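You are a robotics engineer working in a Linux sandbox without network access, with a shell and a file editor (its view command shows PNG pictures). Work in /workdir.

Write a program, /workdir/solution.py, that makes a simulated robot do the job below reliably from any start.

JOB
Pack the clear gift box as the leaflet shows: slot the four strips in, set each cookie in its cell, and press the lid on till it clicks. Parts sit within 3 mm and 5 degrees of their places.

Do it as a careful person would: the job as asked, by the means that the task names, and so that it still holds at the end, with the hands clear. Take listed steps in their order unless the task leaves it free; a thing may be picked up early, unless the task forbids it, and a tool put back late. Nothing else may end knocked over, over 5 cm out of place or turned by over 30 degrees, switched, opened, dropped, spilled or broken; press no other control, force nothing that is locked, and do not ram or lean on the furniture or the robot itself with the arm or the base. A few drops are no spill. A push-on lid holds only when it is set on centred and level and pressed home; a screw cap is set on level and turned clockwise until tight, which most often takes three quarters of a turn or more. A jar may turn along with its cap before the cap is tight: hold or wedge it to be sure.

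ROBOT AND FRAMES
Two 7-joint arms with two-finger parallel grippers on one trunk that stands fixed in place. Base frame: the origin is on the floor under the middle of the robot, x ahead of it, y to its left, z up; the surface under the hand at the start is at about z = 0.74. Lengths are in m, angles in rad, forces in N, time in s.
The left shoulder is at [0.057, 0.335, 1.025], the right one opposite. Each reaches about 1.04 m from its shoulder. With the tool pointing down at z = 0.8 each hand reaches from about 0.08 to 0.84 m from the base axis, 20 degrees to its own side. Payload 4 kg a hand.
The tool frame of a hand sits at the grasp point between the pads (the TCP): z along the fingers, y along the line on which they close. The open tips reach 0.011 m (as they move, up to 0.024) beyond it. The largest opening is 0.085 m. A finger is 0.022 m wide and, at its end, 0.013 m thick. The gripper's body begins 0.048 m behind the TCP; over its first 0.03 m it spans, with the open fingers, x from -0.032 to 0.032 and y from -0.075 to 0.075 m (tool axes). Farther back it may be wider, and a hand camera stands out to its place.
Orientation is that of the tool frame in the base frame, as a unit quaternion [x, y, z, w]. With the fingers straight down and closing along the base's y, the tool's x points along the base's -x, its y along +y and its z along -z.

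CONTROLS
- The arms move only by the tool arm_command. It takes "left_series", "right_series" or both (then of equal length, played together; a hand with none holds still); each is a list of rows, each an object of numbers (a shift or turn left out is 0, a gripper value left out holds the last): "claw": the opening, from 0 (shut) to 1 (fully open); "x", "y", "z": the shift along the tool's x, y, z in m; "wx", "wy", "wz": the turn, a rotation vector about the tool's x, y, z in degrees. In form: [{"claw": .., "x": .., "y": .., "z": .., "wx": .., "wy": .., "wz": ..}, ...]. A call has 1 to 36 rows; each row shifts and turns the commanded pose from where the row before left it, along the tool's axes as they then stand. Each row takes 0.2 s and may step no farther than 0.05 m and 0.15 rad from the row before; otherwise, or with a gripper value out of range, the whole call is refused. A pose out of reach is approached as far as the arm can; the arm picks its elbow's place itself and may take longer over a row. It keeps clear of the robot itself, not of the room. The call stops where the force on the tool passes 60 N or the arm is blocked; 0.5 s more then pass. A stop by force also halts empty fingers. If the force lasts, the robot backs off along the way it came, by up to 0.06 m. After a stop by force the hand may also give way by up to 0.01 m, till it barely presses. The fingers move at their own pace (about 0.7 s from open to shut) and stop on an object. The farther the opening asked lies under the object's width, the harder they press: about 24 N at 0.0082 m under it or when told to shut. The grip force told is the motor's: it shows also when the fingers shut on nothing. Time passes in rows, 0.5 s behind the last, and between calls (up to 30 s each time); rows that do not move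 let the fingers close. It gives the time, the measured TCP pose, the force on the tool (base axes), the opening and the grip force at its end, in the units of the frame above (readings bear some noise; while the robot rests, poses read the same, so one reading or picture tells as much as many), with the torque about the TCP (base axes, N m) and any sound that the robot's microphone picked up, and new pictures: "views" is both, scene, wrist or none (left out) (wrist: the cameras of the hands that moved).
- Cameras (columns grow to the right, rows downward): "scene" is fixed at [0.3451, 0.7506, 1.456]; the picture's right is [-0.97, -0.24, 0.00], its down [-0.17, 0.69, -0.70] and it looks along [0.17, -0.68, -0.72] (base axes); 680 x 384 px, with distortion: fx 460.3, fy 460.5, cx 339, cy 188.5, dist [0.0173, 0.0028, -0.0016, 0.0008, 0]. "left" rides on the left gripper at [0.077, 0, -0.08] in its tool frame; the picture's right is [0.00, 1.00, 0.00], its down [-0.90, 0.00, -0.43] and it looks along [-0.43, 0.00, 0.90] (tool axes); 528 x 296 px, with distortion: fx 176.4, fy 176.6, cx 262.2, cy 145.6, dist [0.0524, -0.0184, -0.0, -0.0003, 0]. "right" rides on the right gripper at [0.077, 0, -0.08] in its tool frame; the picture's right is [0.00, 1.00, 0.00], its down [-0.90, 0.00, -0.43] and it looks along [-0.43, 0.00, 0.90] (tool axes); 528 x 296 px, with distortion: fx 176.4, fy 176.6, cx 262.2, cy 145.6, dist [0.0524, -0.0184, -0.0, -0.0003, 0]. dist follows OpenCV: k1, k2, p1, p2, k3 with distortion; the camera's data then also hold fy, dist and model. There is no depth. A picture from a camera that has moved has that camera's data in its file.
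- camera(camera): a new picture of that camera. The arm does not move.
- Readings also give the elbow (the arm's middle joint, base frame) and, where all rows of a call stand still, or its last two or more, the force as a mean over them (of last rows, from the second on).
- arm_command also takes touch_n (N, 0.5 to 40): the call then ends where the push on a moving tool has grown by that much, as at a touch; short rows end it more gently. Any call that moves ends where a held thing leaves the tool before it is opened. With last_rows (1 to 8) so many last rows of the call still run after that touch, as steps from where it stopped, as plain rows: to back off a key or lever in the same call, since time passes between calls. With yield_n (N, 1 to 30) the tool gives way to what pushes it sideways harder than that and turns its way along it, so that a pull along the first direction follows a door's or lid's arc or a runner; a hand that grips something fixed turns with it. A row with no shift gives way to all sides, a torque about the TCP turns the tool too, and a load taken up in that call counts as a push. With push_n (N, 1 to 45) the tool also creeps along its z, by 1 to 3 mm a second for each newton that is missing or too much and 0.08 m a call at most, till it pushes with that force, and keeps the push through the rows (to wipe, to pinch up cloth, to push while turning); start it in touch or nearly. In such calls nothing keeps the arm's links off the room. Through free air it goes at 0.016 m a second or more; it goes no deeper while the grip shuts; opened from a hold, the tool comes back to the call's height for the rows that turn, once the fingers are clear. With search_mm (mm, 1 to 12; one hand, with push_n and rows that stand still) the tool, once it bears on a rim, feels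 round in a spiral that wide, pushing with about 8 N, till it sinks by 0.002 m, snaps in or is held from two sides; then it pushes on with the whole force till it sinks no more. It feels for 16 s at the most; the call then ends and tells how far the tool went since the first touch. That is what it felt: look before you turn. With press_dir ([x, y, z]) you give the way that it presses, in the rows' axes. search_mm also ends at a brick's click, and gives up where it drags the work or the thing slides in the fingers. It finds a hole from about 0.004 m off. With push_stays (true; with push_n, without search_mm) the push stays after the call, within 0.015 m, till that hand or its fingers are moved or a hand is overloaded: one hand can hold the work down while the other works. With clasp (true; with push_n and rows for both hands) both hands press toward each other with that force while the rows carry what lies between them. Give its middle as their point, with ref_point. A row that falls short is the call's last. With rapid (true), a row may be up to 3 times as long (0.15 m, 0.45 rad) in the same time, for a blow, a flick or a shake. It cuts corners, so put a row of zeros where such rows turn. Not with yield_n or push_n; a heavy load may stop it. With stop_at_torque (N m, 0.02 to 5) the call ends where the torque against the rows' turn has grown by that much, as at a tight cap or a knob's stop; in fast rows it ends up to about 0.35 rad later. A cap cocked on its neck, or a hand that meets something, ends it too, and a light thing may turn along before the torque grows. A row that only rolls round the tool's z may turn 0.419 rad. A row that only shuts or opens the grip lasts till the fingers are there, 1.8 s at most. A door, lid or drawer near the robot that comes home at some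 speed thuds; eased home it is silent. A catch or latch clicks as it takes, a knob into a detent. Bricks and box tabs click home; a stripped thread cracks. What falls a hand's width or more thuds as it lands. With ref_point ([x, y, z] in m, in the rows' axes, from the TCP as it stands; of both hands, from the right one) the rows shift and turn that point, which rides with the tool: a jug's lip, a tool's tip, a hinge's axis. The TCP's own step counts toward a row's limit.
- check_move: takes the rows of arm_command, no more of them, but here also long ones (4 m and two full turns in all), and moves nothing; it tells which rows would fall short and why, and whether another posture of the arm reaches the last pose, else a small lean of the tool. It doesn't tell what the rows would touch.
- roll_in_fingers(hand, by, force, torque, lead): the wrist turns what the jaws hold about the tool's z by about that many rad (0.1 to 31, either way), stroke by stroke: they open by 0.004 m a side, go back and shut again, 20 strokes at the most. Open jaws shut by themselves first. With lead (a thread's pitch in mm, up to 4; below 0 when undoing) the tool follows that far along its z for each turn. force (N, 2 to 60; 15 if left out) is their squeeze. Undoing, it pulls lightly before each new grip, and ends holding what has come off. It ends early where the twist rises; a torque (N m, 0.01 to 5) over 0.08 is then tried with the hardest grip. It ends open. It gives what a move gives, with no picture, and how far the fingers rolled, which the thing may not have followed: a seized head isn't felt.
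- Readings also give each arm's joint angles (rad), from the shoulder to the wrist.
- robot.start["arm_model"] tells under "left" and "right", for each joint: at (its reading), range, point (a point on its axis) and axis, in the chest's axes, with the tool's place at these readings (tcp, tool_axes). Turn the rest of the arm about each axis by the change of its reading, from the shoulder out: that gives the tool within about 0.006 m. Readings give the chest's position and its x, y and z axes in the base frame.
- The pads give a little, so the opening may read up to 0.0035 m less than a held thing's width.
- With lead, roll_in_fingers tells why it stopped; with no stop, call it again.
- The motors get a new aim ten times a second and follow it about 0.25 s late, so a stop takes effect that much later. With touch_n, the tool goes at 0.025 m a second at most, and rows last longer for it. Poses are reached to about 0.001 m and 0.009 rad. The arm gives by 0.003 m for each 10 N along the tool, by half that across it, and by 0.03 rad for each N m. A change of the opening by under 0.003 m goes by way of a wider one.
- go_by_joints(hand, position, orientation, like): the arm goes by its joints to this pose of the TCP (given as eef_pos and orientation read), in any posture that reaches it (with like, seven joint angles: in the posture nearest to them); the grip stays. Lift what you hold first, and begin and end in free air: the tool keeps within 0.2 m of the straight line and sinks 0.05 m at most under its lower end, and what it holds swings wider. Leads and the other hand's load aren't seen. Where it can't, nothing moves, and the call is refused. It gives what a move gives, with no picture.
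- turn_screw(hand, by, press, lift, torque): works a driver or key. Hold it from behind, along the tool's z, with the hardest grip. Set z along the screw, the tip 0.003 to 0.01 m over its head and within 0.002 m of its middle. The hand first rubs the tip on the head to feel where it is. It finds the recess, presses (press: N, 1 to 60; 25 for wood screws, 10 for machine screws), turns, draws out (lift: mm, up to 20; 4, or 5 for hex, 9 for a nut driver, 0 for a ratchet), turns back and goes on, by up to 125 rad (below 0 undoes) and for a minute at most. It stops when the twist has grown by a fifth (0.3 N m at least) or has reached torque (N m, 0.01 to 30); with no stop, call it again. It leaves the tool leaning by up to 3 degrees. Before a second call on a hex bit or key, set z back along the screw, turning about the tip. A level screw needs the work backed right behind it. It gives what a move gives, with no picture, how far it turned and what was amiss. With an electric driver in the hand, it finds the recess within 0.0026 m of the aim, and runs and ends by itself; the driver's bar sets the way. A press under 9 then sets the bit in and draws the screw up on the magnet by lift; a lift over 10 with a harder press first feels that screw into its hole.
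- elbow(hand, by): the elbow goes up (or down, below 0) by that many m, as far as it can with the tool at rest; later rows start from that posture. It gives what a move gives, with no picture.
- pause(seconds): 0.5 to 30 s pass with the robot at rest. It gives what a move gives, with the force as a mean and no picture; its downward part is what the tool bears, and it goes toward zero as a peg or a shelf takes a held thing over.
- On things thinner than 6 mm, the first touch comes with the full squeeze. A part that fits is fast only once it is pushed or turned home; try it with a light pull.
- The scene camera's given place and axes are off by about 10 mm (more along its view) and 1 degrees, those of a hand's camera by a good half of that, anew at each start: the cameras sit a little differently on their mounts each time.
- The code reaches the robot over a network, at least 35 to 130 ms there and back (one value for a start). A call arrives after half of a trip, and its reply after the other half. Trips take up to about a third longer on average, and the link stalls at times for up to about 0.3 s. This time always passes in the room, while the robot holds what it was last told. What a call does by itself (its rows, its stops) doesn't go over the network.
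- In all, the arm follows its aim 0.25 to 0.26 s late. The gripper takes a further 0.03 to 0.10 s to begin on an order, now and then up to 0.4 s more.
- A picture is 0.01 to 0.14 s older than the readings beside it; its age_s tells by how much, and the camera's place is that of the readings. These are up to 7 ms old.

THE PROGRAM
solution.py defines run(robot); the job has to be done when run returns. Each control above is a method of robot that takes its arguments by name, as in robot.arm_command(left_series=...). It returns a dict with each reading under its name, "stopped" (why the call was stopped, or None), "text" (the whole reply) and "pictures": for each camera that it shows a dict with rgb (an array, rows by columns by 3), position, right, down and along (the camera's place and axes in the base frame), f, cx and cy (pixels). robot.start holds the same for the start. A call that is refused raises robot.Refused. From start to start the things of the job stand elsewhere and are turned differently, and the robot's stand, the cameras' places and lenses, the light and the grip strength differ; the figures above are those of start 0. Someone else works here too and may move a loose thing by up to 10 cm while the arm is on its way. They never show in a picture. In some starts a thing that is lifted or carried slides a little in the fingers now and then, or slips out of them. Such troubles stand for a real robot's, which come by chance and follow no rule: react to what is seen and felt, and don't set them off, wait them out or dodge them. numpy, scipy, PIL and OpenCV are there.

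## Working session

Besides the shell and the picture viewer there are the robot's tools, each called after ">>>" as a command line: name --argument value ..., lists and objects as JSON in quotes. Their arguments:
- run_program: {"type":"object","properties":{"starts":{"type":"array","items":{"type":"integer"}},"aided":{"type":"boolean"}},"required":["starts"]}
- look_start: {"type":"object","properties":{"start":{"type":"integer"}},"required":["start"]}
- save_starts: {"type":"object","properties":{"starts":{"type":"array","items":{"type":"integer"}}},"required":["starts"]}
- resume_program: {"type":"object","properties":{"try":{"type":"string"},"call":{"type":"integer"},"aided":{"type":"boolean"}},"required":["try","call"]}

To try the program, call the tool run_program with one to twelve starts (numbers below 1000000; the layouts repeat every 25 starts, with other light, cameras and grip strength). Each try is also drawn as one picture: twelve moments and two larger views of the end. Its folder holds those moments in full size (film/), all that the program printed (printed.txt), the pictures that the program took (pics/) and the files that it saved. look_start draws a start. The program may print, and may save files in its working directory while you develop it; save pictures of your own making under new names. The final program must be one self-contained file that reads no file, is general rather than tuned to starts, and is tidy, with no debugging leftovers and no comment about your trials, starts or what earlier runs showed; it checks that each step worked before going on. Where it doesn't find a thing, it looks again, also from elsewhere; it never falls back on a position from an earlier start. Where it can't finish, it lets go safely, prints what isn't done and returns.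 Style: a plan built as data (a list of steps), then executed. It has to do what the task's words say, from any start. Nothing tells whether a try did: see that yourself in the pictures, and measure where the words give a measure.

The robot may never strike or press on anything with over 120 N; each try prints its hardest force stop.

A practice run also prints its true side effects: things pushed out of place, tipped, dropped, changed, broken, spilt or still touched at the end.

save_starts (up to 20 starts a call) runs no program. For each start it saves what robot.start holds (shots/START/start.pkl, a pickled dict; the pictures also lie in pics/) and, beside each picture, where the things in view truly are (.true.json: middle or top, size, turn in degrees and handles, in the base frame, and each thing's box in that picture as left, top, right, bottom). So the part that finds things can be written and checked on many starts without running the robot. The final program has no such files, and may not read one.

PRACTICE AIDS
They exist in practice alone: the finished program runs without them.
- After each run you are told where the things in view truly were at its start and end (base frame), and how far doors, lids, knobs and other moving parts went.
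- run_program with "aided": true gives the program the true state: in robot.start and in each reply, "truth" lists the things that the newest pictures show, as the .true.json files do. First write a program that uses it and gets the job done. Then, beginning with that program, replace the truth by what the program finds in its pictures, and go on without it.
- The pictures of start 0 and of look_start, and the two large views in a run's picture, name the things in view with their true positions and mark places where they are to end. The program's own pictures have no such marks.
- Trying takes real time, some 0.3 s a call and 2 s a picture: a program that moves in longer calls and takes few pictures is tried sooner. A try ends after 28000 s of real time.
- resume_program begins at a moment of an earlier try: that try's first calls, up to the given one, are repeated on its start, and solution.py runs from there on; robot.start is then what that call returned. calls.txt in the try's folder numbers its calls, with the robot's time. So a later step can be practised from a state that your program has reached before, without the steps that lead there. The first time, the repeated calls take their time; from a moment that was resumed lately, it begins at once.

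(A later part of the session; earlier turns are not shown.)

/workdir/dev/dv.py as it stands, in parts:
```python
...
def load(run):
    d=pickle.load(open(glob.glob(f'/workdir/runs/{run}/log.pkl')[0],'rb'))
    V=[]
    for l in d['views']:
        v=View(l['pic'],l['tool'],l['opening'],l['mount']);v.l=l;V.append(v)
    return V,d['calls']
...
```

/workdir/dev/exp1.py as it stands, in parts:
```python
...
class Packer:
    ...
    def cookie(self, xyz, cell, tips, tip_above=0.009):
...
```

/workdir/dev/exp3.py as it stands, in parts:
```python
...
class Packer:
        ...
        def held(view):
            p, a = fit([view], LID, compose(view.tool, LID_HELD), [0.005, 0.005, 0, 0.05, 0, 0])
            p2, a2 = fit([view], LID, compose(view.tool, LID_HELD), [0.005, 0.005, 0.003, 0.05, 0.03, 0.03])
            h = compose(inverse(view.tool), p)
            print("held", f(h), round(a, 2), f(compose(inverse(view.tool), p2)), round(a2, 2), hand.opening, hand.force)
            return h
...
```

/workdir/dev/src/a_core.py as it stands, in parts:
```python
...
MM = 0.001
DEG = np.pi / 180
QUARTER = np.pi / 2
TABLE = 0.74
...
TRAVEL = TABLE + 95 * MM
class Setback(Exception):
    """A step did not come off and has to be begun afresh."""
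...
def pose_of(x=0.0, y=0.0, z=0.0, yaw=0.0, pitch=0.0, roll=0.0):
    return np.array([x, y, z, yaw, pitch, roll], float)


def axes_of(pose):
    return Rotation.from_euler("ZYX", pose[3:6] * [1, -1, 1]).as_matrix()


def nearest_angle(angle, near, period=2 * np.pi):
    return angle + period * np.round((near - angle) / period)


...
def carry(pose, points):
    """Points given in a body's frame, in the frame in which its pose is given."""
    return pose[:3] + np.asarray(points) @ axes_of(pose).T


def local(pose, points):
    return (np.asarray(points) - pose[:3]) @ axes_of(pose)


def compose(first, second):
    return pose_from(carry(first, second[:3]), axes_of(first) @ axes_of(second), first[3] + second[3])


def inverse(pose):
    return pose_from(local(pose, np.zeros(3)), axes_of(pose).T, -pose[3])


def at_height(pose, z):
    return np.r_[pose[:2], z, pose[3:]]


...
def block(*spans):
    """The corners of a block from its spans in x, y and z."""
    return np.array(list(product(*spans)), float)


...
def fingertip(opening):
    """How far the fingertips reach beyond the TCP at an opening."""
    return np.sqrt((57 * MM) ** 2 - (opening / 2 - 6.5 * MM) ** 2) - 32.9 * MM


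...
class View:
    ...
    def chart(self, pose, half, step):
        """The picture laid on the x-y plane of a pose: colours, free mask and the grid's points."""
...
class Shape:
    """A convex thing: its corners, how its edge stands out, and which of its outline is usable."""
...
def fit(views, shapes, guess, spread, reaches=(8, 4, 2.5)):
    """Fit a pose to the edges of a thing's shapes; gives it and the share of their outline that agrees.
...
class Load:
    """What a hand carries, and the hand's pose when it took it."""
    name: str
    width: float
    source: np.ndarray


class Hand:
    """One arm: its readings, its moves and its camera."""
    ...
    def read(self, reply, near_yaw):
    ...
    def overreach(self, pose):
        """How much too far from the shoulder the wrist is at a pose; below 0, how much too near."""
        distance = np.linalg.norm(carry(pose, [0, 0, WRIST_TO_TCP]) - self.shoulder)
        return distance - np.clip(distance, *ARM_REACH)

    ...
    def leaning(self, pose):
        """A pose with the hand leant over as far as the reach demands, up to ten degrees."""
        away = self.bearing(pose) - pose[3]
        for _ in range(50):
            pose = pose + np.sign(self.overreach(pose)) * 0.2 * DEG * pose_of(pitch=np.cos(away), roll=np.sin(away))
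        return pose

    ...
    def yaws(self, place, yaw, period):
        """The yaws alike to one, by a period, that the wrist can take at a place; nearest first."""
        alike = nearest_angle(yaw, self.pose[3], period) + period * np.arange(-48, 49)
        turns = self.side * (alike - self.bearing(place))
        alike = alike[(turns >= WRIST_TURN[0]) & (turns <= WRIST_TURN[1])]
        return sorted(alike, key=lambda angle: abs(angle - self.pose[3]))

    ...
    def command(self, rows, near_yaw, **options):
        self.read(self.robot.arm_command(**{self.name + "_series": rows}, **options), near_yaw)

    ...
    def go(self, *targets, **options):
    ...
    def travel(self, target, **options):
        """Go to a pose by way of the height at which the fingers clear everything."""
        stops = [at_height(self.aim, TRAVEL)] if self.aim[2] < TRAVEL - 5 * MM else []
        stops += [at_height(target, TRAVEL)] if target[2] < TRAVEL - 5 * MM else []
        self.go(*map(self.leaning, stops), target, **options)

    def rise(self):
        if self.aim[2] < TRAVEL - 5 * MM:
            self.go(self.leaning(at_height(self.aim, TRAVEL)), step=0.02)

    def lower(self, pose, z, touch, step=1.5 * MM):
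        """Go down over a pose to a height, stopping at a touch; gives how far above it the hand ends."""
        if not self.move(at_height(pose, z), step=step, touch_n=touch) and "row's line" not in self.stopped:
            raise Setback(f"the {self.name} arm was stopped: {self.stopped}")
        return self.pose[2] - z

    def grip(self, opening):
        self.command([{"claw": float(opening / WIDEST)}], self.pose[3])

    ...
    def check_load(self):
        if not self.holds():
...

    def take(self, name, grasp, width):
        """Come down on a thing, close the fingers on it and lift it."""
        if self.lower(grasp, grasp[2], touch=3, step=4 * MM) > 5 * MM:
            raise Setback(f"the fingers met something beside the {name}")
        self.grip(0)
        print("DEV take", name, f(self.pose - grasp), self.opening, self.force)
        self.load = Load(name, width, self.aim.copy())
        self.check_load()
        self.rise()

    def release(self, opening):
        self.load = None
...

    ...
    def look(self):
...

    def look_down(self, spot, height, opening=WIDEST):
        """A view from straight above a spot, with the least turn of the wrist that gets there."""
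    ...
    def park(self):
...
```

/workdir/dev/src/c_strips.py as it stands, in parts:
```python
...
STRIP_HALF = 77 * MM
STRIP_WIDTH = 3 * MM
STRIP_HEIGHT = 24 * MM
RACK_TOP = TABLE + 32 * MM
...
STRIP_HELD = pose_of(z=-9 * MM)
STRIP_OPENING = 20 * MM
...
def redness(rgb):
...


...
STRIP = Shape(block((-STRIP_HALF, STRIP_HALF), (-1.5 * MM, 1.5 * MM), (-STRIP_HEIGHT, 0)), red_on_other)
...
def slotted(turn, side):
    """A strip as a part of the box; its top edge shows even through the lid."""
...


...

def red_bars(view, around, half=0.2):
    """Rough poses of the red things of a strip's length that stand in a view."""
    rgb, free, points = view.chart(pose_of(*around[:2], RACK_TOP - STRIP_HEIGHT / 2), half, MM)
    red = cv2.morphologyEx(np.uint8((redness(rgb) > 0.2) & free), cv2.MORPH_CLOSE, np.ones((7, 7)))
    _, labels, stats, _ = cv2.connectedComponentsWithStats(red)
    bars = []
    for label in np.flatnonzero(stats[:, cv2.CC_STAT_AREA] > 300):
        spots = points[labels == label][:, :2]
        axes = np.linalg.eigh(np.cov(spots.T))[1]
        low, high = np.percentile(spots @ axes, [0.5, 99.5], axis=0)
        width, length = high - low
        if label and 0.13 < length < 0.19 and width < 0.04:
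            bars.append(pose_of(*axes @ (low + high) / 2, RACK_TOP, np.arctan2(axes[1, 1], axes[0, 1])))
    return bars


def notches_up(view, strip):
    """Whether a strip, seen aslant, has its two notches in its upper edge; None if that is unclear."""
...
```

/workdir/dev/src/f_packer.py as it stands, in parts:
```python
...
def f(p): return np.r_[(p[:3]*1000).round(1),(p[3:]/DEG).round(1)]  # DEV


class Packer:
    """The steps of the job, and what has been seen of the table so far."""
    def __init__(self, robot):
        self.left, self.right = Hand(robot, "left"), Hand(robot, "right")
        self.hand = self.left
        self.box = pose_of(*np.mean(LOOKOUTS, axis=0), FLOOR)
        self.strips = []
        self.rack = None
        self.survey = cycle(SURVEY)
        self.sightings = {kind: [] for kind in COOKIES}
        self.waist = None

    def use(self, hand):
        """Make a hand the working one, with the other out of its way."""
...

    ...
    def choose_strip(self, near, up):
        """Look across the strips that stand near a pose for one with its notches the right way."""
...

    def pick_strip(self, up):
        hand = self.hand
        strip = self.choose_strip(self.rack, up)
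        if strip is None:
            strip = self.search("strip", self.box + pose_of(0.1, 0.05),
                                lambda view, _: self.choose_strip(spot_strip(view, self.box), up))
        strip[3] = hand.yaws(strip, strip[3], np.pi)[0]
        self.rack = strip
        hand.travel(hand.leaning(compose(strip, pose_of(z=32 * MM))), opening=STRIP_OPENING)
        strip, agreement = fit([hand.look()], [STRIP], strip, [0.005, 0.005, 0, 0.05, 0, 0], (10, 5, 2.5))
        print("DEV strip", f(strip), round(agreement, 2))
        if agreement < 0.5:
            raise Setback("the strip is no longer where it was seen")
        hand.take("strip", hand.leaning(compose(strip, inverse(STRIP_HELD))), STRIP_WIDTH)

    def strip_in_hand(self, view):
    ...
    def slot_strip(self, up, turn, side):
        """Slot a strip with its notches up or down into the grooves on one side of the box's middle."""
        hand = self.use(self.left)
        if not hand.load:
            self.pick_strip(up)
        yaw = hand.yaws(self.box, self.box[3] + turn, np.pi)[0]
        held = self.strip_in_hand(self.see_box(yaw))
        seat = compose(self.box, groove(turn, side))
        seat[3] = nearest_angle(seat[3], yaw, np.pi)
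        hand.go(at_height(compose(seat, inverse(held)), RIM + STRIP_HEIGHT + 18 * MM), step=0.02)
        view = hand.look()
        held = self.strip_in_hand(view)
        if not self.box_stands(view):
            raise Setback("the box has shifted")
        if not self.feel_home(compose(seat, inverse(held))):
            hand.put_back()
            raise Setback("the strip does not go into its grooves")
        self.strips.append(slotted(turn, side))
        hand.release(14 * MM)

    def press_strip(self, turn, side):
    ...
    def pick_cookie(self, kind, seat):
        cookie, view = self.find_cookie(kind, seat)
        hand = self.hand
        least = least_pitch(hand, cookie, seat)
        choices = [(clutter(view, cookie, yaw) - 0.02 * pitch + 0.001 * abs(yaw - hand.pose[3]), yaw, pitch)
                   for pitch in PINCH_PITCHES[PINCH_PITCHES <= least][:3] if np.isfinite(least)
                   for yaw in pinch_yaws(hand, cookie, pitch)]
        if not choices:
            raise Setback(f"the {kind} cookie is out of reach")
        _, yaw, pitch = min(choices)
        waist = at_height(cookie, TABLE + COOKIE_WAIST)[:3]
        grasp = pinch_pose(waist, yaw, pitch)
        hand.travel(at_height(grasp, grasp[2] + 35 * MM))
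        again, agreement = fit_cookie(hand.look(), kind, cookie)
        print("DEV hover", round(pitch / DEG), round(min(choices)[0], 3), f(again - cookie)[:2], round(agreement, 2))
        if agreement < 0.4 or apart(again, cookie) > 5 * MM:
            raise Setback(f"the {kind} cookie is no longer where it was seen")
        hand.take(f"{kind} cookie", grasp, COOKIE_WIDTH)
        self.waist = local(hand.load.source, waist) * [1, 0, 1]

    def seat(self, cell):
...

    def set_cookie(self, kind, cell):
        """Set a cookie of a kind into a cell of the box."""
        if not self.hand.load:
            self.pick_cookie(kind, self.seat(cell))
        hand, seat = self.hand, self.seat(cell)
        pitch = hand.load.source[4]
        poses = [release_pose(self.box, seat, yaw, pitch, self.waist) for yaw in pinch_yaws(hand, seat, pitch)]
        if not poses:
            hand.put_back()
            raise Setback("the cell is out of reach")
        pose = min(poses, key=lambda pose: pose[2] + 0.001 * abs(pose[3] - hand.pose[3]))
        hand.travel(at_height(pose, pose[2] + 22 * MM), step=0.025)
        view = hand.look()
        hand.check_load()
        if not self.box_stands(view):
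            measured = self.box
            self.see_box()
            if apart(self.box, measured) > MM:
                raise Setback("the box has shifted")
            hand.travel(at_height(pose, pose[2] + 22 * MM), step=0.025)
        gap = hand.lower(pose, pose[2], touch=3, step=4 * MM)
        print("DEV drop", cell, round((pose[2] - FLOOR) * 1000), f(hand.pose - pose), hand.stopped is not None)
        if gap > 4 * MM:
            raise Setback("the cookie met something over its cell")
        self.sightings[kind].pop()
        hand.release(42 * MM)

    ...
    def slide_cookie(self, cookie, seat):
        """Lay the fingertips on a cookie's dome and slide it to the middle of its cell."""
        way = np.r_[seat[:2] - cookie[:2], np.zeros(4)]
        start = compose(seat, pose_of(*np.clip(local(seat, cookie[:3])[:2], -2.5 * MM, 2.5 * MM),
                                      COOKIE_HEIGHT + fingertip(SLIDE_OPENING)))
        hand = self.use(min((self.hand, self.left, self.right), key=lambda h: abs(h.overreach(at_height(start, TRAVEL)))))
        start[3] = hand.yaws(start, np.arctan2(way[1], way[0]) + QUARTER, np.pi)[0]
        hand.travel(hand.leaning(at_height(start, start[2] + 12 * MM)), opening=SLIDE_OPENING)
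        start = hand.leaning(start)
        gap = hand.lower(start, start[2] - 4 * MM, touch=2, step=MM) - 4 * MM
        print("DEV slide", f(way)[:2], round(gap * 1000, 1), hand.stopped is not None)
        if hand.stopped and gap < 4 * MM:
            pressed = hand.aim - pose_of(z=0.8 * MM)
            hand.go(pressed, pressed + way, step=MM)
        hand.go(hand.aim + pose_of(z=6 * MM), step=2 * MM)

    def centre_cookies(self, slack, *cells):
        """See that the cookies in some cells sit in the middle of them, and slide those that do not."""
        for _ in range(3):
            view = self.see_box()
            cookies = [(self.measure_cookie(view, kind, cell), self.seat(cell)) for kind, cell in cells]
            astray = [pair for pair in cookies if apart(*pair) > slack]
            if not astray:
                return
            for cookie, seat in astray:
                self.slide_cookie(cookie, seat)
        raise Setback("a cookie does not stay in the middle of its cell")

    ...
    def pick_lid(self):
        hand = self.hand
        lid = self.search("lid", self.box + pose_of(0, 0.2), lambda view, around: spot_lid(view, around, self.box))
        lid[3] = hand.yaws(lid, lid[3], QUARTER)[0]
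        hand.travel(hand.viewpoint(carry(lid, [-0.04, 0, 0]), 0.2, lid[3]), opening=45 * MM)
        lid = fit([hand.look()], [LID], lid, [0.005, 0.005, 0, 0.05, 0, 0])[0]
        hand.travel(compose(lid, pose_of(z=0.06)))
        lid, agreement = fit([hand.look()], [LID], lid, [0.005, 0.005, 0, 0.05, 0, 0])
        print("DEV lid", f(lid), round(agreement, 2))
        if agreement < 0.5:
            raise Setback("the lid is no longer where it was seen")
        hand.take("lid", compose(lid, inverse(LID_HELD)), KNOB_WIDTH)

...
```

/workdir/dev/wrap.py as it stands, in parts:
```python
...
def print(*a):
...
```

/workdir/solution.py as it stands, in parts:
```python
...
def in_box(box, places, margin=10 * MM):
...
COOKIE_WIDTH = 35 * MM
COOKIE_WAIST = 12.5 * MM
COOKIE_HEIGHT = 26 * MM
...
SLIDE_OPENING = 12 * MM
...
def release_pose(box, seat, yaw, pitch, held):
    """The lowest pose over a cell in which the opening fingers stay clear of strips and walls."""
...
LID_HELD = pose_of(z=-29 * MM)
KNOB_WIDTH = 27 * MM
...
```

```bash
cd /workdir/dev; cp -r src src_v4; python3 - <<'E'
import re
def sub(fn,a,b,n=1):
    s=open(fn).read(); assert s.count(a)>=1,(fn,a); open(fn,'w').write(s.replace(a,b,n))
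A='src/a_core.py'
sub(A,'''    """What a hand carries, and the hand's pose when it took it."""
    name: str
    width: float
    source: np.ndarray
''','''    """What a hand carries, its pose in the hand, and the hand's pose for setting it back."""
    name: str
    width: float
    held: np.ndarray
    source: np.ndarray
''')
sub(A,'''    def take(self, name, grasp, width):
        """Come down on a thing, close the fingers on it and lift it."""
        if self.lower(grasp, grasp[2], touch=3, step=4 * MM) > 5 * MM:
            raise Setback(f"the fingers met something beside the {name}")
        self.grip(0)
        print("DEV take", name, f(self.pose - grasp), self.opening, self.force)
        self.load = Load(name, width, self.aim.copy())
        self.check_load()
        self.rise()
''','''    def close_on(self, name, pose, width):
        self.grip(0)
        print("DEV grip", name, f(compose(inverse(self.aim), pose)), self.opening, self.force)
        self.load = Load(name, width, compose(inverse(self.aim), pose), self.aim.copy())
        self.check_load()

    def take(self, name, pose, width, grasp):
        """Come down on a thing at a pose, close the fingers on it and lift it."""
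        if self.lower(grasp, grasp[2], touch=3, step=4 * MM) > 5 * MM:
            raise Setback(f"the fingers met something beside the {name}")
        self.close_on(name, pose, width)
        self.rise()

    def drag(self, top, way, opening):
        """Lay the fingertips on the top of a thing, side by side across a way, and slide it along that."""
        start = compose(top, pose_of(z=fingertip(opening)))
        start[3] = self.yaws(start, np.arctan2(way[1], way[0]) + QUARTER, np.pi)[0]
        self.travel(self.leaning(at_height(start, start[2] + 12 * MM)), opening=opening)
        start = self.leaning(start)
        gap = self.lower(start, start[2] - 4 * MM, touch=2, step=MM) - 4 * MM
        print("DEV slide", f(np.r_[way[:2], np.zeros(4)])[:2], round(gap * 1000, 1), self.stopped is not None)
        if self.stopped and gap < 4 * MM:
            pressed = self.aim - pose_of(z=0.8 * MM)
            self.go(pressed, pressed + pose_of(*way[:2]), step=MM)
        self.go(self.aim + pose_of(z=6 * MM), step=2 * MM)
''')
C='src/c_strips.py'
sub(C,'''if label and 0.13 < length < 0.19 and width < 0.04:''','''if label and 0.13 < length < 0.19 and width < widest:''')
sub(C,'''def red_bars(view, around, half=0.2):''','''def red_bars(view, around, widest=0.04, half=0.2):''')
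open(C,'a').write('''# ---------------------------------------------------------------- a fallen strip

SLAB = Shape(block((-STRIP_HALF, STRIP_HALF), (-STRIP_HEIGHT / 2, STRIP_HEIGHT / 2), (-1.5 * MM, 1.5 * MM)), red_on_other)
SLAB_OPENING = 32 * MM
EXCHANGE = pose_of(0.54, 0.1, 0.88, 240 * DEG, 30 * DEG)


def on_edge(slab, side):
    """The pose of a flat strip's edge on one side, taken as its top."""
    return compose(slab, pose_of(0, side * STRIP_HEIGHT / 2, roll=-side * QUARTER))


def fallen_strip(views, box):
    """The pose of the face of a strip that is neither in the box nor in the rack; None if there is none."""
    for bar in red_bars(views[0], views[0].eye, widest=0.06):
        if not in_box(box, bar[:3]):
            slab, agreement = max((fit(views, [SLAB], bar + pose_of(z=-depth, roll=roll), [0.01, 0.01, 0.01, 0.1, 0.1, 0.5], (10, 5, 2.5))
                                   for depth in (12 * MM, 26 * MM) for roll in np.arange(-45, 91, 45) * DEG), key=lambda item: item[1])
            slab[5] = nearest_angle(slab[5], 0, np.pi)
            print("DEV bar", f(slab), round(agreement, 2))
            if abs(slab[5]) < 70 * DEG or slab[2] < RACK_TOP - 16 * MM:
                return slab
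    return None


def hindered_side(view, slab, box):
    """The side on which a fallen strip leans on something or leaves no room for a finger; 0 if neither."""
    if abs(slab[5]) > 15 * DEG:
        return np.sign(slab[5])
    rgb, _, points = view.chart(slab, 34 * MM, 2 * MM)
    blocked = (redness(rgb) > (0.15 if slab[2] > TABLE + 12 * MM else -0.03)) | in_box(box, points, 6 * MM)
    shares = blocked[10:25, :10].mean(), blocked[10:25, -10:].mean()
    print("DEV room", np.round(shares, 2))
    return np.sign(shares[1] - shares[0]) * (max(shares) > 0.1)


''')
P='src/f_packer.py'
sub(P,'''        self.rack = None
''','''        self.rack = None
        self.fumbled = False
''')
sub(P,'''        self.waist = None
''','')
sub(P,'''    def pick_strip(self, up):
        hand = self.hand
        strip = self.choose_strip(self.rack, up)
''','''    def sight_strip(self, strip):
        """Hover over an upright strip and measure it closely."""
        hand = self.hand
        hand.travel(hand.leaning(compose(strip, pose_of(z=32 * MM))), opening=STRIP_OPENING)
        strip, agreement = fit([hand.look()], [STRIP], strip, [0.005, 0.005, 0, 0.05, 0, 0], (10, 5, 2.5))
        print("DEV strip", f(strip), round(agreement, 2))
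        if agreement < 0.5:
            raise Setback("the strip is no longer where it was seen")
        return strip

    def pick_fallen_strip(self, near, up):
        """Slide a strip that has fallen near a pose free, and take it across its width; False if there is none."""
        hand = self.hand
        for _ in range(4):
            views = [hand.look_down(compose(near, pose_of(0, aside)), 0.22) for aside in (0, 0.05)]
            slab = near = fallen_strip(views, self.box)
            if slab is None:
                return False
            side = hindered_side(views[0], slab, self.box)
            if not side:
                break
            way = -side * axes_of(pose_of(yaw=slab[3]))[:, 1]
            hand.drag(pose_of(*slab[:2] + 3 * MM * way[:2], carry(slab, SLAB.corners)[:, 2].max()), 20 * MM * way, 0)
        slab = np.r_[slab[:3], slab[3], slab[4], 0]
        grasp = compose(slab, pose_of(z=fingertip(STRIP_HEIGHT) - 3 * MM, yaw=hand.yaws(slab, slab[3], np.pi)[0] - slab[3]))
        hand.travel(hand.leaning(at_height(grasp, grasp[2] + 25 * MM)), opening=SLAB_OPENING)
        notched = notches_up(views[0], on_edge(slab, 1))
        if notched is None:
            raise Setback("the fallen strip's notches do not show")
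        hand.take("strip", on_edge(slab, 1 if notched == up else -1), STRIP_HEIGHT, hand.leaning(grasp))
        return True

    def turn_strip(self):
        """Pass a flat strip to the right hand, which turns it on edge by one end, and take it back."""
        left, right = self.left, self.right
        flat = left.load.held
        middle = compose(EXCHANGE, pose_of(*carry(flat, [0, 0, -STRIP_HEIGHT / 2]) * [1, 0, 1]))
        vice = compose(middle, pose_of(STRIP_HALF + 4 * MM, pitch=-QUARTER)) - pose_of(yaw=4 * QUARTER)
        rolls = [compose(vice, pose_of(yaw=turn)) for turn in np.linspace(-np.sign(flat[1]) * QUARTER, 0, 14)]
        left.travel(EXCHANGE)
        try:
            right.travel(compose(rolls[0], pose_of(z=0.05)), opening=STRIP_OPENING)
            right.go(rolls[0], step=0.01)
            right.close_on("strip", middle, STRIP_WIDTH)
            left.release(SLAB_OPENING)
            left.go(compose(middle, pose_of(z=0.06)), step=0.02)
            right.go(*rolls[1:])
            strip = self.sight_strip(compose(middle, pose_of(z=STRIP_HEIGHT / 2)))
            left.go(compose(strip, inverse(STRIP_HELD)), step=0.01)
            left.close_on("strip", strip, STRIP_WIDTH)
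            left.load.source = compose(self.rack, inverse(STRIP_HELD))
        finally:
            right.release(STRIP_OPENING)
            right.go(compose(right.aim, pose_of(z=0.06)), step=0.02)
            right.park()

    def pick_strip(self, up):
        hand = self.hand
        if self.fumbled and self.pick_fallen_strip(self.rack, up):
            return
        strip = self.choose_strip(self.rack, up)
''')
sub(P,'''        self.rack = strip
        hand.travel(hand.leaning(compose(strip, pose_of(z=32 * MM))), opening=STRIP_OPENING)
        strip, agreement = fit([hand.look()], [STRIP], strip, [0.005, 0.005, 0, 0.05, 0, 0], (10, 5, 2.5))
        print("DEV strip", f(strip), round(agreement, 2))
        if agreement < 0.5:
            raise Setback("the strip is no longer where it was seen")
        hand.take("strip", hand.leaning(compose(strip, inverse(STRIP_HELD))), STRIP_WIDTH)
''','''        self.rack = self.sight_strip(strip)
        self.fumbled = True
        hand.take("strip", self.rack, STRIP_WIDTH, hand.leaning(compose(self.rack, inverse(STRIP_HELD))))
''')
sub(P,'''            self.pick_strip(up)
''','''            self.pick_strip(up)
        if hand.load.width > STRIP_WIDTH:
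            self.turn_strip()
''')
sub(P,'''        self.strips.append(slotted(turn, side))
''','''        self.strips.append(slotted(turn, side))
        self.fumbled = False
''')
sub(P,'''        waist = at_height(cookie, TABLE + COOKIE_WAIST)[:3]
''','''        waist = at_height(cookie, TABLE + COOKIE_WAIST)
''')
sub(P,'''        hand.take(f"{kind} cookie", grasp, COOKIE_WIDTH)
        self.waist = local(hand.load.source, waist) * [1, 0, 1]
''','''        hand.take(f"{kind} cookie", waist, COOKIE_WIDTH, grasp)
''')
sub(P,'''        pitch = hand.load.source[4]
        poses = [release_pose(self.box, seat, yaw, pitch, self.waist) for''','''        pitch, waist = hand.load.source[4], hand.load.held[:3] * [1, 0, 1]
        poses = [release_pose(self.box, seat, yaw, pitch, waist) for''')
s=open(P).read()
a=s.index('        way = np.r_[seat[:2] - cookie[:2], np.zeros(4)]'); b=s.index('    def centre_cookies')
s=s[:a]+'''        top = compose(seat, pose_of(*np.clip(local(seat, cookie[:3])[:2], -2.5 * MM, 2.5 * MM), COOKIE_HEIGHT))
        hand = self.use(min((self.hand, self.left, self.right), key=lambda h: abs(h.overreach(at_height(top, TRAVEL)))))
        hand.drag(top, seat - cookie, SLIDE_OPENING)

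'''+s[b:]
s=s.replace('hand.take("lid", compose(lid, inverse(LID_HELD)), KNOB_WIDTH)','hand.take("lid", lid, KNOB_WIDTH, compose(lid, inverse(LID_HELD)))')
open(P,'w').write(s)
E
cat > drop.py <<'E'


# ---- development: let each strip fall once, stop after the strips
PLAN = PLAN[:11]
_take, _dropped = Hand.take, set()
_slot = Packer.pick_strip
def _pick(self, up):
    _slot(self, up)
    k = len(self.strips)
    if k not in _dropped:
        _dropped.add(k)
        rng = np.random.default_rng(int(self.box[0] * 1e6) + k)
        hand = self.hand
        sign = rng.choice([-1, 1])
        hand.go(compose(hand.aim, pose_of(rng.normal() * 2 * MM, sign * rng.uniform(2, 7) * MM, roll=rng.normal() * 2 * DEG, yaw=rng.normal() * 1.5 * DEG)))
        hand.grip(10 * MM)
        hand.command([{}] * 3, hand.pose[3])
        raise Setback("dropped")
Packer.pick_strip = _pick
E
cat src/*.py wrap.py drop.py > ../solution.py; python3 -c "import ast;ast.parse(open('../solution.py').read())"
```

```text
(no output)
```

>>> run_program --starts '[48]' --aided true

```text
start 48: the program ran to its end; ended at 512 s after 219 calls; force stops 0; side effects: none; picture: runs/025_start48/film.png
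truly, at the start (base frame, m): 
truly, at the end (base frame, m): clear gift box middle [0.419, 0.123, 0.758], turned -93.0 degrees; red divider strip middle [0.393, 0.124, 0.756], turned -93.0 degrees; red divider strip middle [0.446, 0.121, 0.756], turned -93.0 degrees; red divider strip middle [0.42, 0.149, 0.756], turned 177.0 degrees; red divider strip middle [0.418, 0.097, 0.756], turned -3.0 degrees; yellow pineapple cookie middle [0.546, -0.184, 0.753], turned 130.0 degrees; yellow pineapple cookie middle [0.317, -0.053, 0.753], turned -20.0 degrees; yellow pineapple cookie middle [0.489, -0.029, 0.757], turned -145.0 degrees; yellow pineapple cookie middle [0.429, -0.094, 0.757], turned 147.0 degrees; brown cocoa cookie middle [0.55, -0.097, 0.757], turned -49.0 degrees; clear square lid middle [0.407, 0.364, 0.76], turned -176.0 degrees; green dotted ring middle [0.397, -0.453, 0.765], turned -90.0 degrees; yellow fluted disc middle [0.397, -0.367, 0.761], turned -90.0 degrees; white guide ring middle [0.483, -0.453, 0.761], turned -90.0 degrees; cocoa dough round middle [0.463, 0.614, 0.758], turned -90.0 degrees; yellow fluted disc middle [0.483, -0.367, 0.761], turned -90.0 degrees
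55 slot in the near strip, notches up: dropped
99 slot in the far strip, notches up: dropped
151 slot in the left strip, notches down: dropped
184 slot in the right strip, notches down: dropped
219 The box is packed and shut.
```

```bash
cd /workdir/dev; sed -n '/^ 4[7-9] /,$p' ../runs/025_start48/dev.txt | cut -c1-150
```

```text
 49 strip [554.1 249.7 772.   80.9  -0.    0. ] 0.96
 51 grip strip [ 0.   0.1 -9.2 -0.  -0.   0. ] 0.0026 [0.1 0.4 0.3]
 55 slot in the near strip, notches up: dropped
 60 bar [543.5 254.4 759.4  79.7  -0.4   2.6] 0.97
 60 room [0. 0.]
 63 grip strip [  0.  -12.2 -20.9   0.   -0.   90. ] 0.0239 [-0.1  0.5 -0.2]
 68 grip strip [  0.1  -0.  -80.8 293.5  90.  -23.5] 0.0033 [0.5 0.3 0.9]
 73 strip [538.1  94.8 872.9 240.   30.    0. ] 0.88
 75 grip strip [ 0.   0.1 -8.8  0.  -0.  -0. ] 0.0031 [0.1 0.1 0.3]
 80 box [-1.4  5.5  0.  12.6] 0.99 0.99
 80 held [-0.3  0.5 -9.  -0.2  0.   0. ] 0.67
 82 held [-0.4  0.5 -9.  -0.1 -0.   0. ] 0.72
 82 stands [ 0.1  0.3 -0.1] 1.0
 84 entry [ 0.5  0.2 26.5  0.2 -0.   0.3] False
 85 home [ 0.1  0.6 -0.3  0.2  0.2  0.3] [-0.4 -0.8  0.1]
 87 done slot in the near strip, notches up
 89 pressed 0.1 [-0.1  0.6  1.6]
 89 done press down the near strip, notches up
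 93 strip [586.6 244.6 772.   80.9  -0.    0. ] 0.96
 95 grip strip [-0.3  0.1 -9.2 -0.   0.   0. ] 0.0026 [-0.5  1.1 -1.2]
 99 slot in the far strip, notches up: dropped
104 bar [590.8 242.1 760.1  80.   -0.    2.6] 0.98
104 room [0.36 0.  ]
106 slide [-19.7   3.5] -0.9 True
112 bar [577.6 244.8 759.5  79.7  -0.2   0.1] 0.98
112 room [0. 0.]
115 grip strip [  0.1 -11.9 -20.8  -0.    0.   90. ] 0.0238 [ 0.1 -0.5 -0.1]
120 grip strip [  -0.1   -0.7  -81.3   88.7   90.  -178.6] 0.0031 [ 0.4 -0.5  0.2]
125 strip [537.   95.7 872.9 240.3  30.   -0.1] 0.85
127 grip strip [-0.   0.2 -9.  -0.  -0.   0. ] 0.003 [ 0.4 -0.4  0.4]
132 box [ 0.4 -0.   0.   3.4] 0.98 0.98
132 held [-0.1  0.5 -9.  -0.2 -0.   0. ] 0.66
134 held [-0.1  0.5 -9.  -0.1 -0.   0. ] 0.66
134 stands [-0.1  1.  -0. ] 1.0
136 entry [ 0.  -0.1 26.3 -0.1 -0.1  0.2] False
137 home [-0.4 -0.1 -0.2 -0.1 -0.   0.3] [0.2 0.2 1. ]
139 done slot in the far strip, notches up
141 pressed 0.2 [0.6 0.3 0.9]
141 done press down the far strip, notches up
145 strip [616.1 240.  772.   80.8  -0.    0. ] 0.96
147 grip strip [-0.1  0.  -9.1  0.  -0.  -0. ] 0.0029 [-1.  -0.4  0.3]
151 slot in the left strip, notches down: dropped
156 bar [650.  234.3 758.2  80.7  -0.3  84.7] 0.83
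160 strip [619.  236.9 772.   81.2  -0.    0. ] 0.94
162 grip strip [-0.2  0.1 -8.7  0.  -0.   0. ] 0.0027 [-0.3 -1.5  2.5]
165 box [ 0.3 -0.3  0.  -1.6] 0.97 0.96
165 held [-0.6  0.3 -9.  -0.1 -0.  -0. ] 0.87
167 held [-0.6  0.3 -9.  -0.1 -0.  -0. ] 0.87
167 stands [ 0.2  0.  -0.1] 0.92
169 entry [-0.2 -0.4 25.2 -0.  -0.1 -0.1] False
170 home [-0.3 -0.3 -0.5 -0.  -0.1 -0.1] [-0.2 -0.3  0. ]
172 done slot in the left strip, notches down
174 pressed 0.2 [0.3 0.4 2. ]
174 done press down the left strip, notches down
178 strip [648.1 234.9 772.   80.7  -0.    0. ] 0.97
180 grip strip [-0.   0.2 -9.1 -0.  -0.   0. ] 0.0028 [-0.1  0.   0.5]
184 slot in the right strip, notches down: dropped
189 bar [634.6 240.5 759.7  82.9  -0.1   2.2] 0.97
189 room [0. 0.]
192 grip strip [  0.   11.7 -21.   -0.    0.  -90. ] 0.0241 [ 0.9 -0.5  1.5]
197 grip strip [   0.7    0.2  -80.7  581.6   90.  -131.6] 0.0031 [ 0.2 -0.3  0. ]
202 strip [539.   95.1 872.4 239.6  30.    0.2] 0.93
204 grip strip [ 0.1  0.2 -8.8 -0.  -0.   0. ] 0.003 [ 0.3 -0.1 -0.1]
209 box [ 0.5 -0.5  0.  -0.9] 0.99 0.99
209 held [-0.2  0.3 -9.  -0.1 -0.  -0. ] 0.83
211 held [-0.4  0.4 -9.  -0.  -0.  -0. ] 0.9
211 stands [-0.3 -0.1  0. ] 0.96
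213 entry [ 0.1  0.4 26.7 -0.1 -0.   0.1] False
214 home [ 0.5  0.3  1.  -0.1 -0.1  0.1] [0.3 0.2 1.3]
216 done slot in the right strip, notches down
218 pressed 0.2 [ 0.4 -0.3  0.6]
218 done press down the right strip, notches down
219 The box is packed and shut.
```

View /workdir/runs/025_start48/film.png

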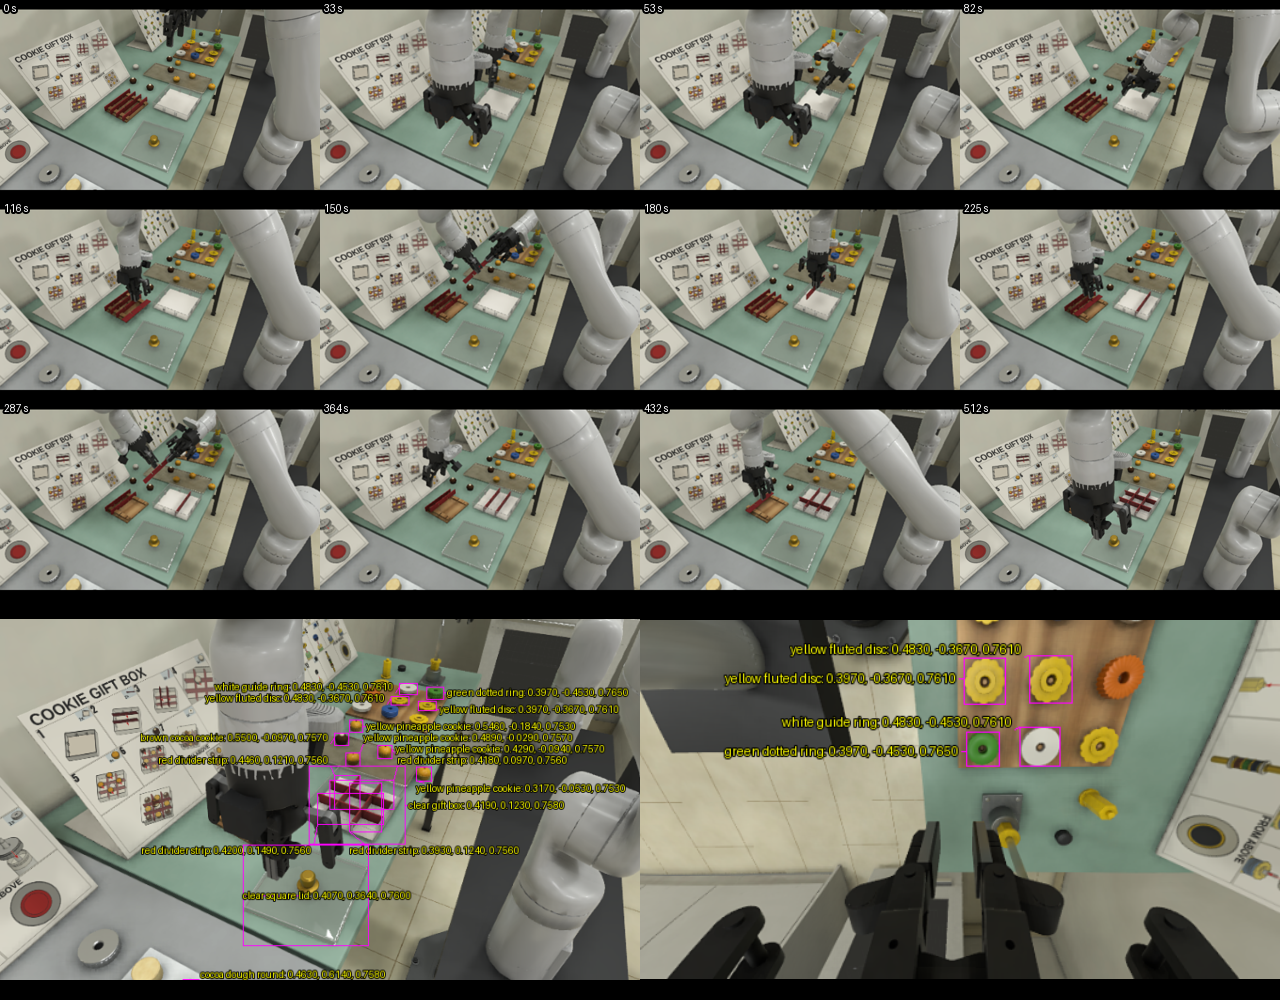

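>>> run_program --starts '[53,55,56,64,73,74]' --aided true

```text
start 53: the program ran to its end; ended at 477 s after 207 calls; force stops 0; side effects: none; picture: runs/026_start53/film.png
truly, at the start (base frame, m): 
truly, at the end (base frame, m): clear gift box middle [0.528, 0.082, 0.758], turned -100.0 degrees; red divider strip middle [0.502, 0.086, 0.756], turned -100.0 degrees; red divider strip middle [0.554, 0.077, 0.756], turned -100.0 degrees; red divider strip middle [0.533, 0.108, 0.756], turned -10.0 degrees; red divider strip middle [0.524, 0.056, 0.756], turned -10.0 degrees; white sugar cookie middle [0.825, -0.093, 0.753], turned 174.0 degrees; yellow pineapple cookie middle [0.677, 0.078, 0.753], turned -22.0 degrees; yellow pineapple cookie middle [0.896, -0.096, 0.753], turned -136.0 degrees; yellow pineapple cookie middle [0.728, -0.216, 0.753], turned -131.0 degrees; yellow pineapple cookie middle [0.549, -0.14, 0.757], turned -30.0 degrees; brown cocoa cookie middle [0.451, -0.219, 0.753], turned 112.0 degrees; brown cocoa cookie middle [0.657, -0.071, 0.757], turned -164.0 degrees; brown cocoa cookie middle [0.572, -0.231, 0.753], turned 85.0 degrees; brown cocoa cookie middle [0.78, 0.037, 0.753], turned 14.0 degrees; clear square lid middle [0.541, 0.337, 0.76], turned -24.0 degrees; green dotted ring middle [0.497, -0.503, 0.765], turned -90.0 degrees
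51 slot in the near strip, notches up: dropped
95 slot in the far strip, notches up: dropped
128 slot in the left strip, notches down: dropped
172 slot in the right strip, notches down: dropped
207 The box is packed and shut.

start 55: the program ran to its end; ended at 887 s after 368 calls; force stops 0; side effects: none; picture: runs/026_start55/film.png
truly, at the start (base frame, m): 
truly, at the end (base frame, m): clear gift box middle [0.352, 0.078, 0.758], turned -91.0 degrees; red divider strip middle [0.325, 0.079, 0.756], turned -91.0 degrees; red divider strip middle [0.378, 0.078, 0.756], turned -91.0 degrees; red divider strip middle [0.572, 0.196, 0.77], turned -89.0 degrees; red divider strip middle [0.615, 0.198, 0.76], turned -91.0 degrees; yellow pineapple cookie middle [0.38, -0.141, 0.757], turned 70.0 degrees; yellow pineapple cookie middle [0.556, -0.108, 0.757], turned -23.0 degrees; yellow pineapple cookie middle [0.525, -0.229, 0.753], turned 98.0 degrees; brown cocoa cookie middle [0.273, -0.106, 0.753], turned 109.0 degrees; brown cocoa cookie middle [0.502, 0.04, 0.753], turned -146.0 degrees; brown cocoa cookie middle [0.617, 0.013, 0.753], turned 9.0 degrees; brown cocoa cookie middle [0.597, -0.284, 0.753], turned 112.0 degrees; clear square lid middle [0.379, 0.34, 0.76], turned -122.0 degrees; green dotted ring middle [0.347, -0.503, 0.765], turned -90.0 degrees; yellow fluted disc middle [0.347, -0.417, 0.761], turned -90.0 degrees; cocoa dough round middle [0.338, 0.564, 0.758], turned -90.0 degrees
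51 slot in the near strip, notches up: dropped
103 slot in the far strip, notches up: dropped
155 slot in the left strip, notches down: dropped
208 slot in the left strip, notches down: the strip does not go into its grooves
261 slot in the left strip, notches down: the strip does not go into its grooves
314 slot in the left strip, notches down: the strip does not go into its grooves
367 slot in the left strip, notches down: the strip does not go into its grooves
368 Not done: slot in the left strip, notches down; press down the left strip, notches down; slot in the right strip, notches down; press down the right s

start 56: the program ran to its end; ended at 193 s after 93 calls; force stops 0; side effects: none; picture: runs/026_start56/film.png
truly, at the start (base frame, m): 
truly, at the end (base frame, m): clear gift box middle [0.408, 0.022, 0.758], turned -93.0 degrees; red divider strip middle [0.622, 0.147, 0.77], turned -107.0 degrees; red divider strip middle [0.649, 0.136, 0.76], turned -109.0 degrees; red divider strip middle [0.68, 0.125, 0.76], turned -109.0 degrees; red divider strip middle [0.711, 0.114, 0.76], turned -109.0 degrees; white sugar cookie middle [0.453, -0.296, 0.753], turned 41.0 degrees; yellow pineapple cookie middle [0.679, -0.002, 0.753], turned -66.0 degrees; brown cocoa cookie middle [0.628, -0.301, 0.753], turned 88.0 degrees; brown cocoa cookie middle [0.712, -0.177, 0.753], turned -9.0 degrees; brown cocoa cookie middle [0.567, -0.296, 0.753], turned -123.0 degrees; clear square lid middle [0.414, 0.247, 0.76], turned -81.0 degrees; yellow fluted disc middle [0.397, -0.467, 0.761], turned -90.0 degrees; yellow fluted disc middle [0.397, -0.381, 0.761], turned -90.0 degrees; green dotted ring middle [0.397, -0.553, 0.765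], turned -90.0 degrees; yellow fluted disc middle [0.483, -0.467, 0.761], turned -90.0 degrees; small white board middle [0.463, 0.514, 0.743], turned -90.0 degrees
53 slot in the near strip, notches up: dropped
62 slot in the near strip, notches up: the strip is no longer where it was seen
72 slot in the near strip, notches up: the strip is no longer where it was seen
82 slot in the near strip, notches up: the strip is no longer where it was seen
92 slot in the near strip, notches up: the strip is no longer where it was seen
93 Not done: slot in the near strip, notches up; press down the near strip, notches up; slot in the far strip, notches up; press down the far strip, notc

start 64: the program ran to its end; ended at 646 s after 274 calls; force stops 0; side effects: none; picture: runs/026_start64/film.png
truly, at the start (base frame, m): 
truly, at the end (base frame, m): clear gift box middle [0.472, 0.024, 0.758], turned -93.0 degrees; red divider strip middle [0.446, 0.026, 0.756], turned -94.0 degrees; red divider strip middle [0.499, 0.022, 0.756], turned -94.0 degrees; red divider strip middle [0.474, 0.051, 0.756], turned -3.0 degrees; red divider strip middle [0.47, -0.003, 0.756], turned -3.0 degrees; white sugar cookie middle [0.696, -0.138, 0.757], turned -141.0 degrees; yellow pineapple cookie middle [0.436, -0.284, 0.753], turned -32.0 degrees; yellow pineapple cookie middle [0.768, -0.128, 0.753], turned 135.0 degrees; yellow pineapple cookie middle [0.427, -0.127, 0.757], turned -44.0 degrees; brown cocoa cookie middle [0.588, -0.267, 0.753], turned -12.0 degrees; brown cocoa cookie middle [0.595, -0.032, 0.753], turned -166.0 degrees; brown cocoa cookie middle [0.718, -0.3, 0.753], turned 135.0 degrees; clear square lid middle [0.507, 0.298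, 0.76], turned 69.0 degrees; cocoa dough round middle [0.438, 0.514, 0.758], turned -90.0 degrees; yellow fluted disc middle [0.447, -0.467, 0.761], turned -90.0 degrees; yellow fluted disc middle [0.447, -0.381, 0.761], turned -90.0 degrees
51 slot in the near strip, notches up: dropped
100 slot in the far strip, notches up: the left arm was stopped: stopped in row 7 (left hand): the held thing left the tool; the commanded pose is now the
115 slot in the far strip, notches up: dropped
148 slot in the far strip, notches up: the fingers met something beside the strip
203 slot in the left strip, notches down: dropped
239 slot in the right strip, notches down: dropped
274 The box is packed and shut.

start 73: the program ran to its end; ended at 709 s after 307 calls; force stops 0; side effects: none; picture: runs/026_start73/film.png
truly, at the start (base frame, m): 
truly, at the end (base frame, m): clear gift box middle [0.419, 0.124, 0.758], turned -93.0 degrees; red divider strip middle [0.393, 0.126, 0.756], turned -93.0 degrees; red divider strip middle [0.446, 0.123, 0.756], turned -93.0 degrees; red divider strip middle [0.42, 0.151, 0.756], turned 177.0 degrees; red divider strip middle [0.418, 0.098, 0.756], turned 177.0 degrees; white sugar cookie middle [0.733, -0.041, 0.753], turned -93.0 degrees; yellow pineapple cookie middle [0.546, -0.184, 0.753], turned 130.0 degrees; yellow pineapple cookie middle [0.317, -0.053, 0.753], turned -20.0 degrees; yellow pineapple cookie middle [0.489, -0.029, 0.757], turned -145.0 degrees; yellow pineapple cookie middle [0.429, -0.094, 0.757], turned 147.0 degrees; brown cocoa cookie middle [0.677, 0.074, 0.753], turned 20.0 degrees; brown cocoa cookie middle [0.55, -0.097, 0.757], turned -49.0 degrees; brown cocoa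 cookie middle [0.607, -0.204, 0.753], turned -105.0 degrees; brown cocoa cookie middle [0.576, 0.083, 0.753], turned -27.0 degrees; clear square lid middle [0.407, 0.364, 0.76], turned -176.0 degrees; green dotted ring middle [0.397, -0.453, 0.765], turned -90.0 degrees
51 slot in the near strip, notches up: dropped
84 slot in the far strip, notches up: dropped
144 slot in the left strip, notches down: dropped
177 slot in the right strip, notches down: dropped
230 slot in the right strip, notches down: the strip does not go into its grooves
283 slot in the right strip, notches down: the strip does not go into its grooves
307 The box is packed and shut.

start 74: the program ran to its end; ended at 678 s after 298 calls; force stops 0; side effects: none; picture: runs/026_start74/film.png
truly, at the start (base frame, m): 
truly, at the end (base frame, m): clear gift box middle [0.468, 0.071, 0.758], turned -97.0 degrees; red divider strip middle [0.441, 0.074, 0.756], turned -97.0 degrees; red divider strip middle [0.494, 0.067, 0.756], turned -97.0 degrees; red divider strip middle [0.471, 0.097, 0.756], turned -8.0 degrees; red divider strip middle [0.718, 0.167, 0.77], turned -104.0 degrees; white sugar cookie middle [0.672, 0.022, 0.753], turned 136.0 degrees; yellow pineapple cookie middle [0.475, -0.114, 0.757], turned 140.0 degrees; yellow pineapple cookie middle [0.396, -0.296, 0.753], turned -153.0 degrees; yellow pineapple cookie middle [0.714, -0.301, 0.753], turned 119.0 degrees; brown cocoa cookie middle [0.406, -0.1, 0.757], turned 75.0 degrees; brown cocoa cookie middle [0.528, -0.252, 0.753], turned -105.0 degrees; brown cocoa cookie middle [0.651, -0.298, 0.753], turned 88.0 degrees; clear square lid middle [0.488, 0.285, 0.76], turned -105.0 degrees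; yellow fluted disc middle [0.447, -0.467, 0.761], turned -90.0 degrees; yellow fluted disc middle [0.447, -0.381, 0.761], turned -90.0 degrees; green dotted ring middle [0.447, -0.553, 0.765], turned -90.0 degrees
51 slot in the near strip, notches up: dropped
111 slot in the far strip, notches up: dropped
120 slot in the far strip, notches up: the strip is no longer where it was seen
154 slot in the left strip, notches down: dropped
214 slot in the right strip, notches down: dropped
223 slot in the right strip, notches down: the strip is no longer where it was seen
233 slot in the right strip, notches down: the strip is no longer where it was seen
243 slot in the right strip, notches down: the strip is no longer where it was seen
297 slot in the right strip, notches down: the strip does not go into its grooves
298 Not done: slot in the right strip, notches down; press down the right strip, notches down
```

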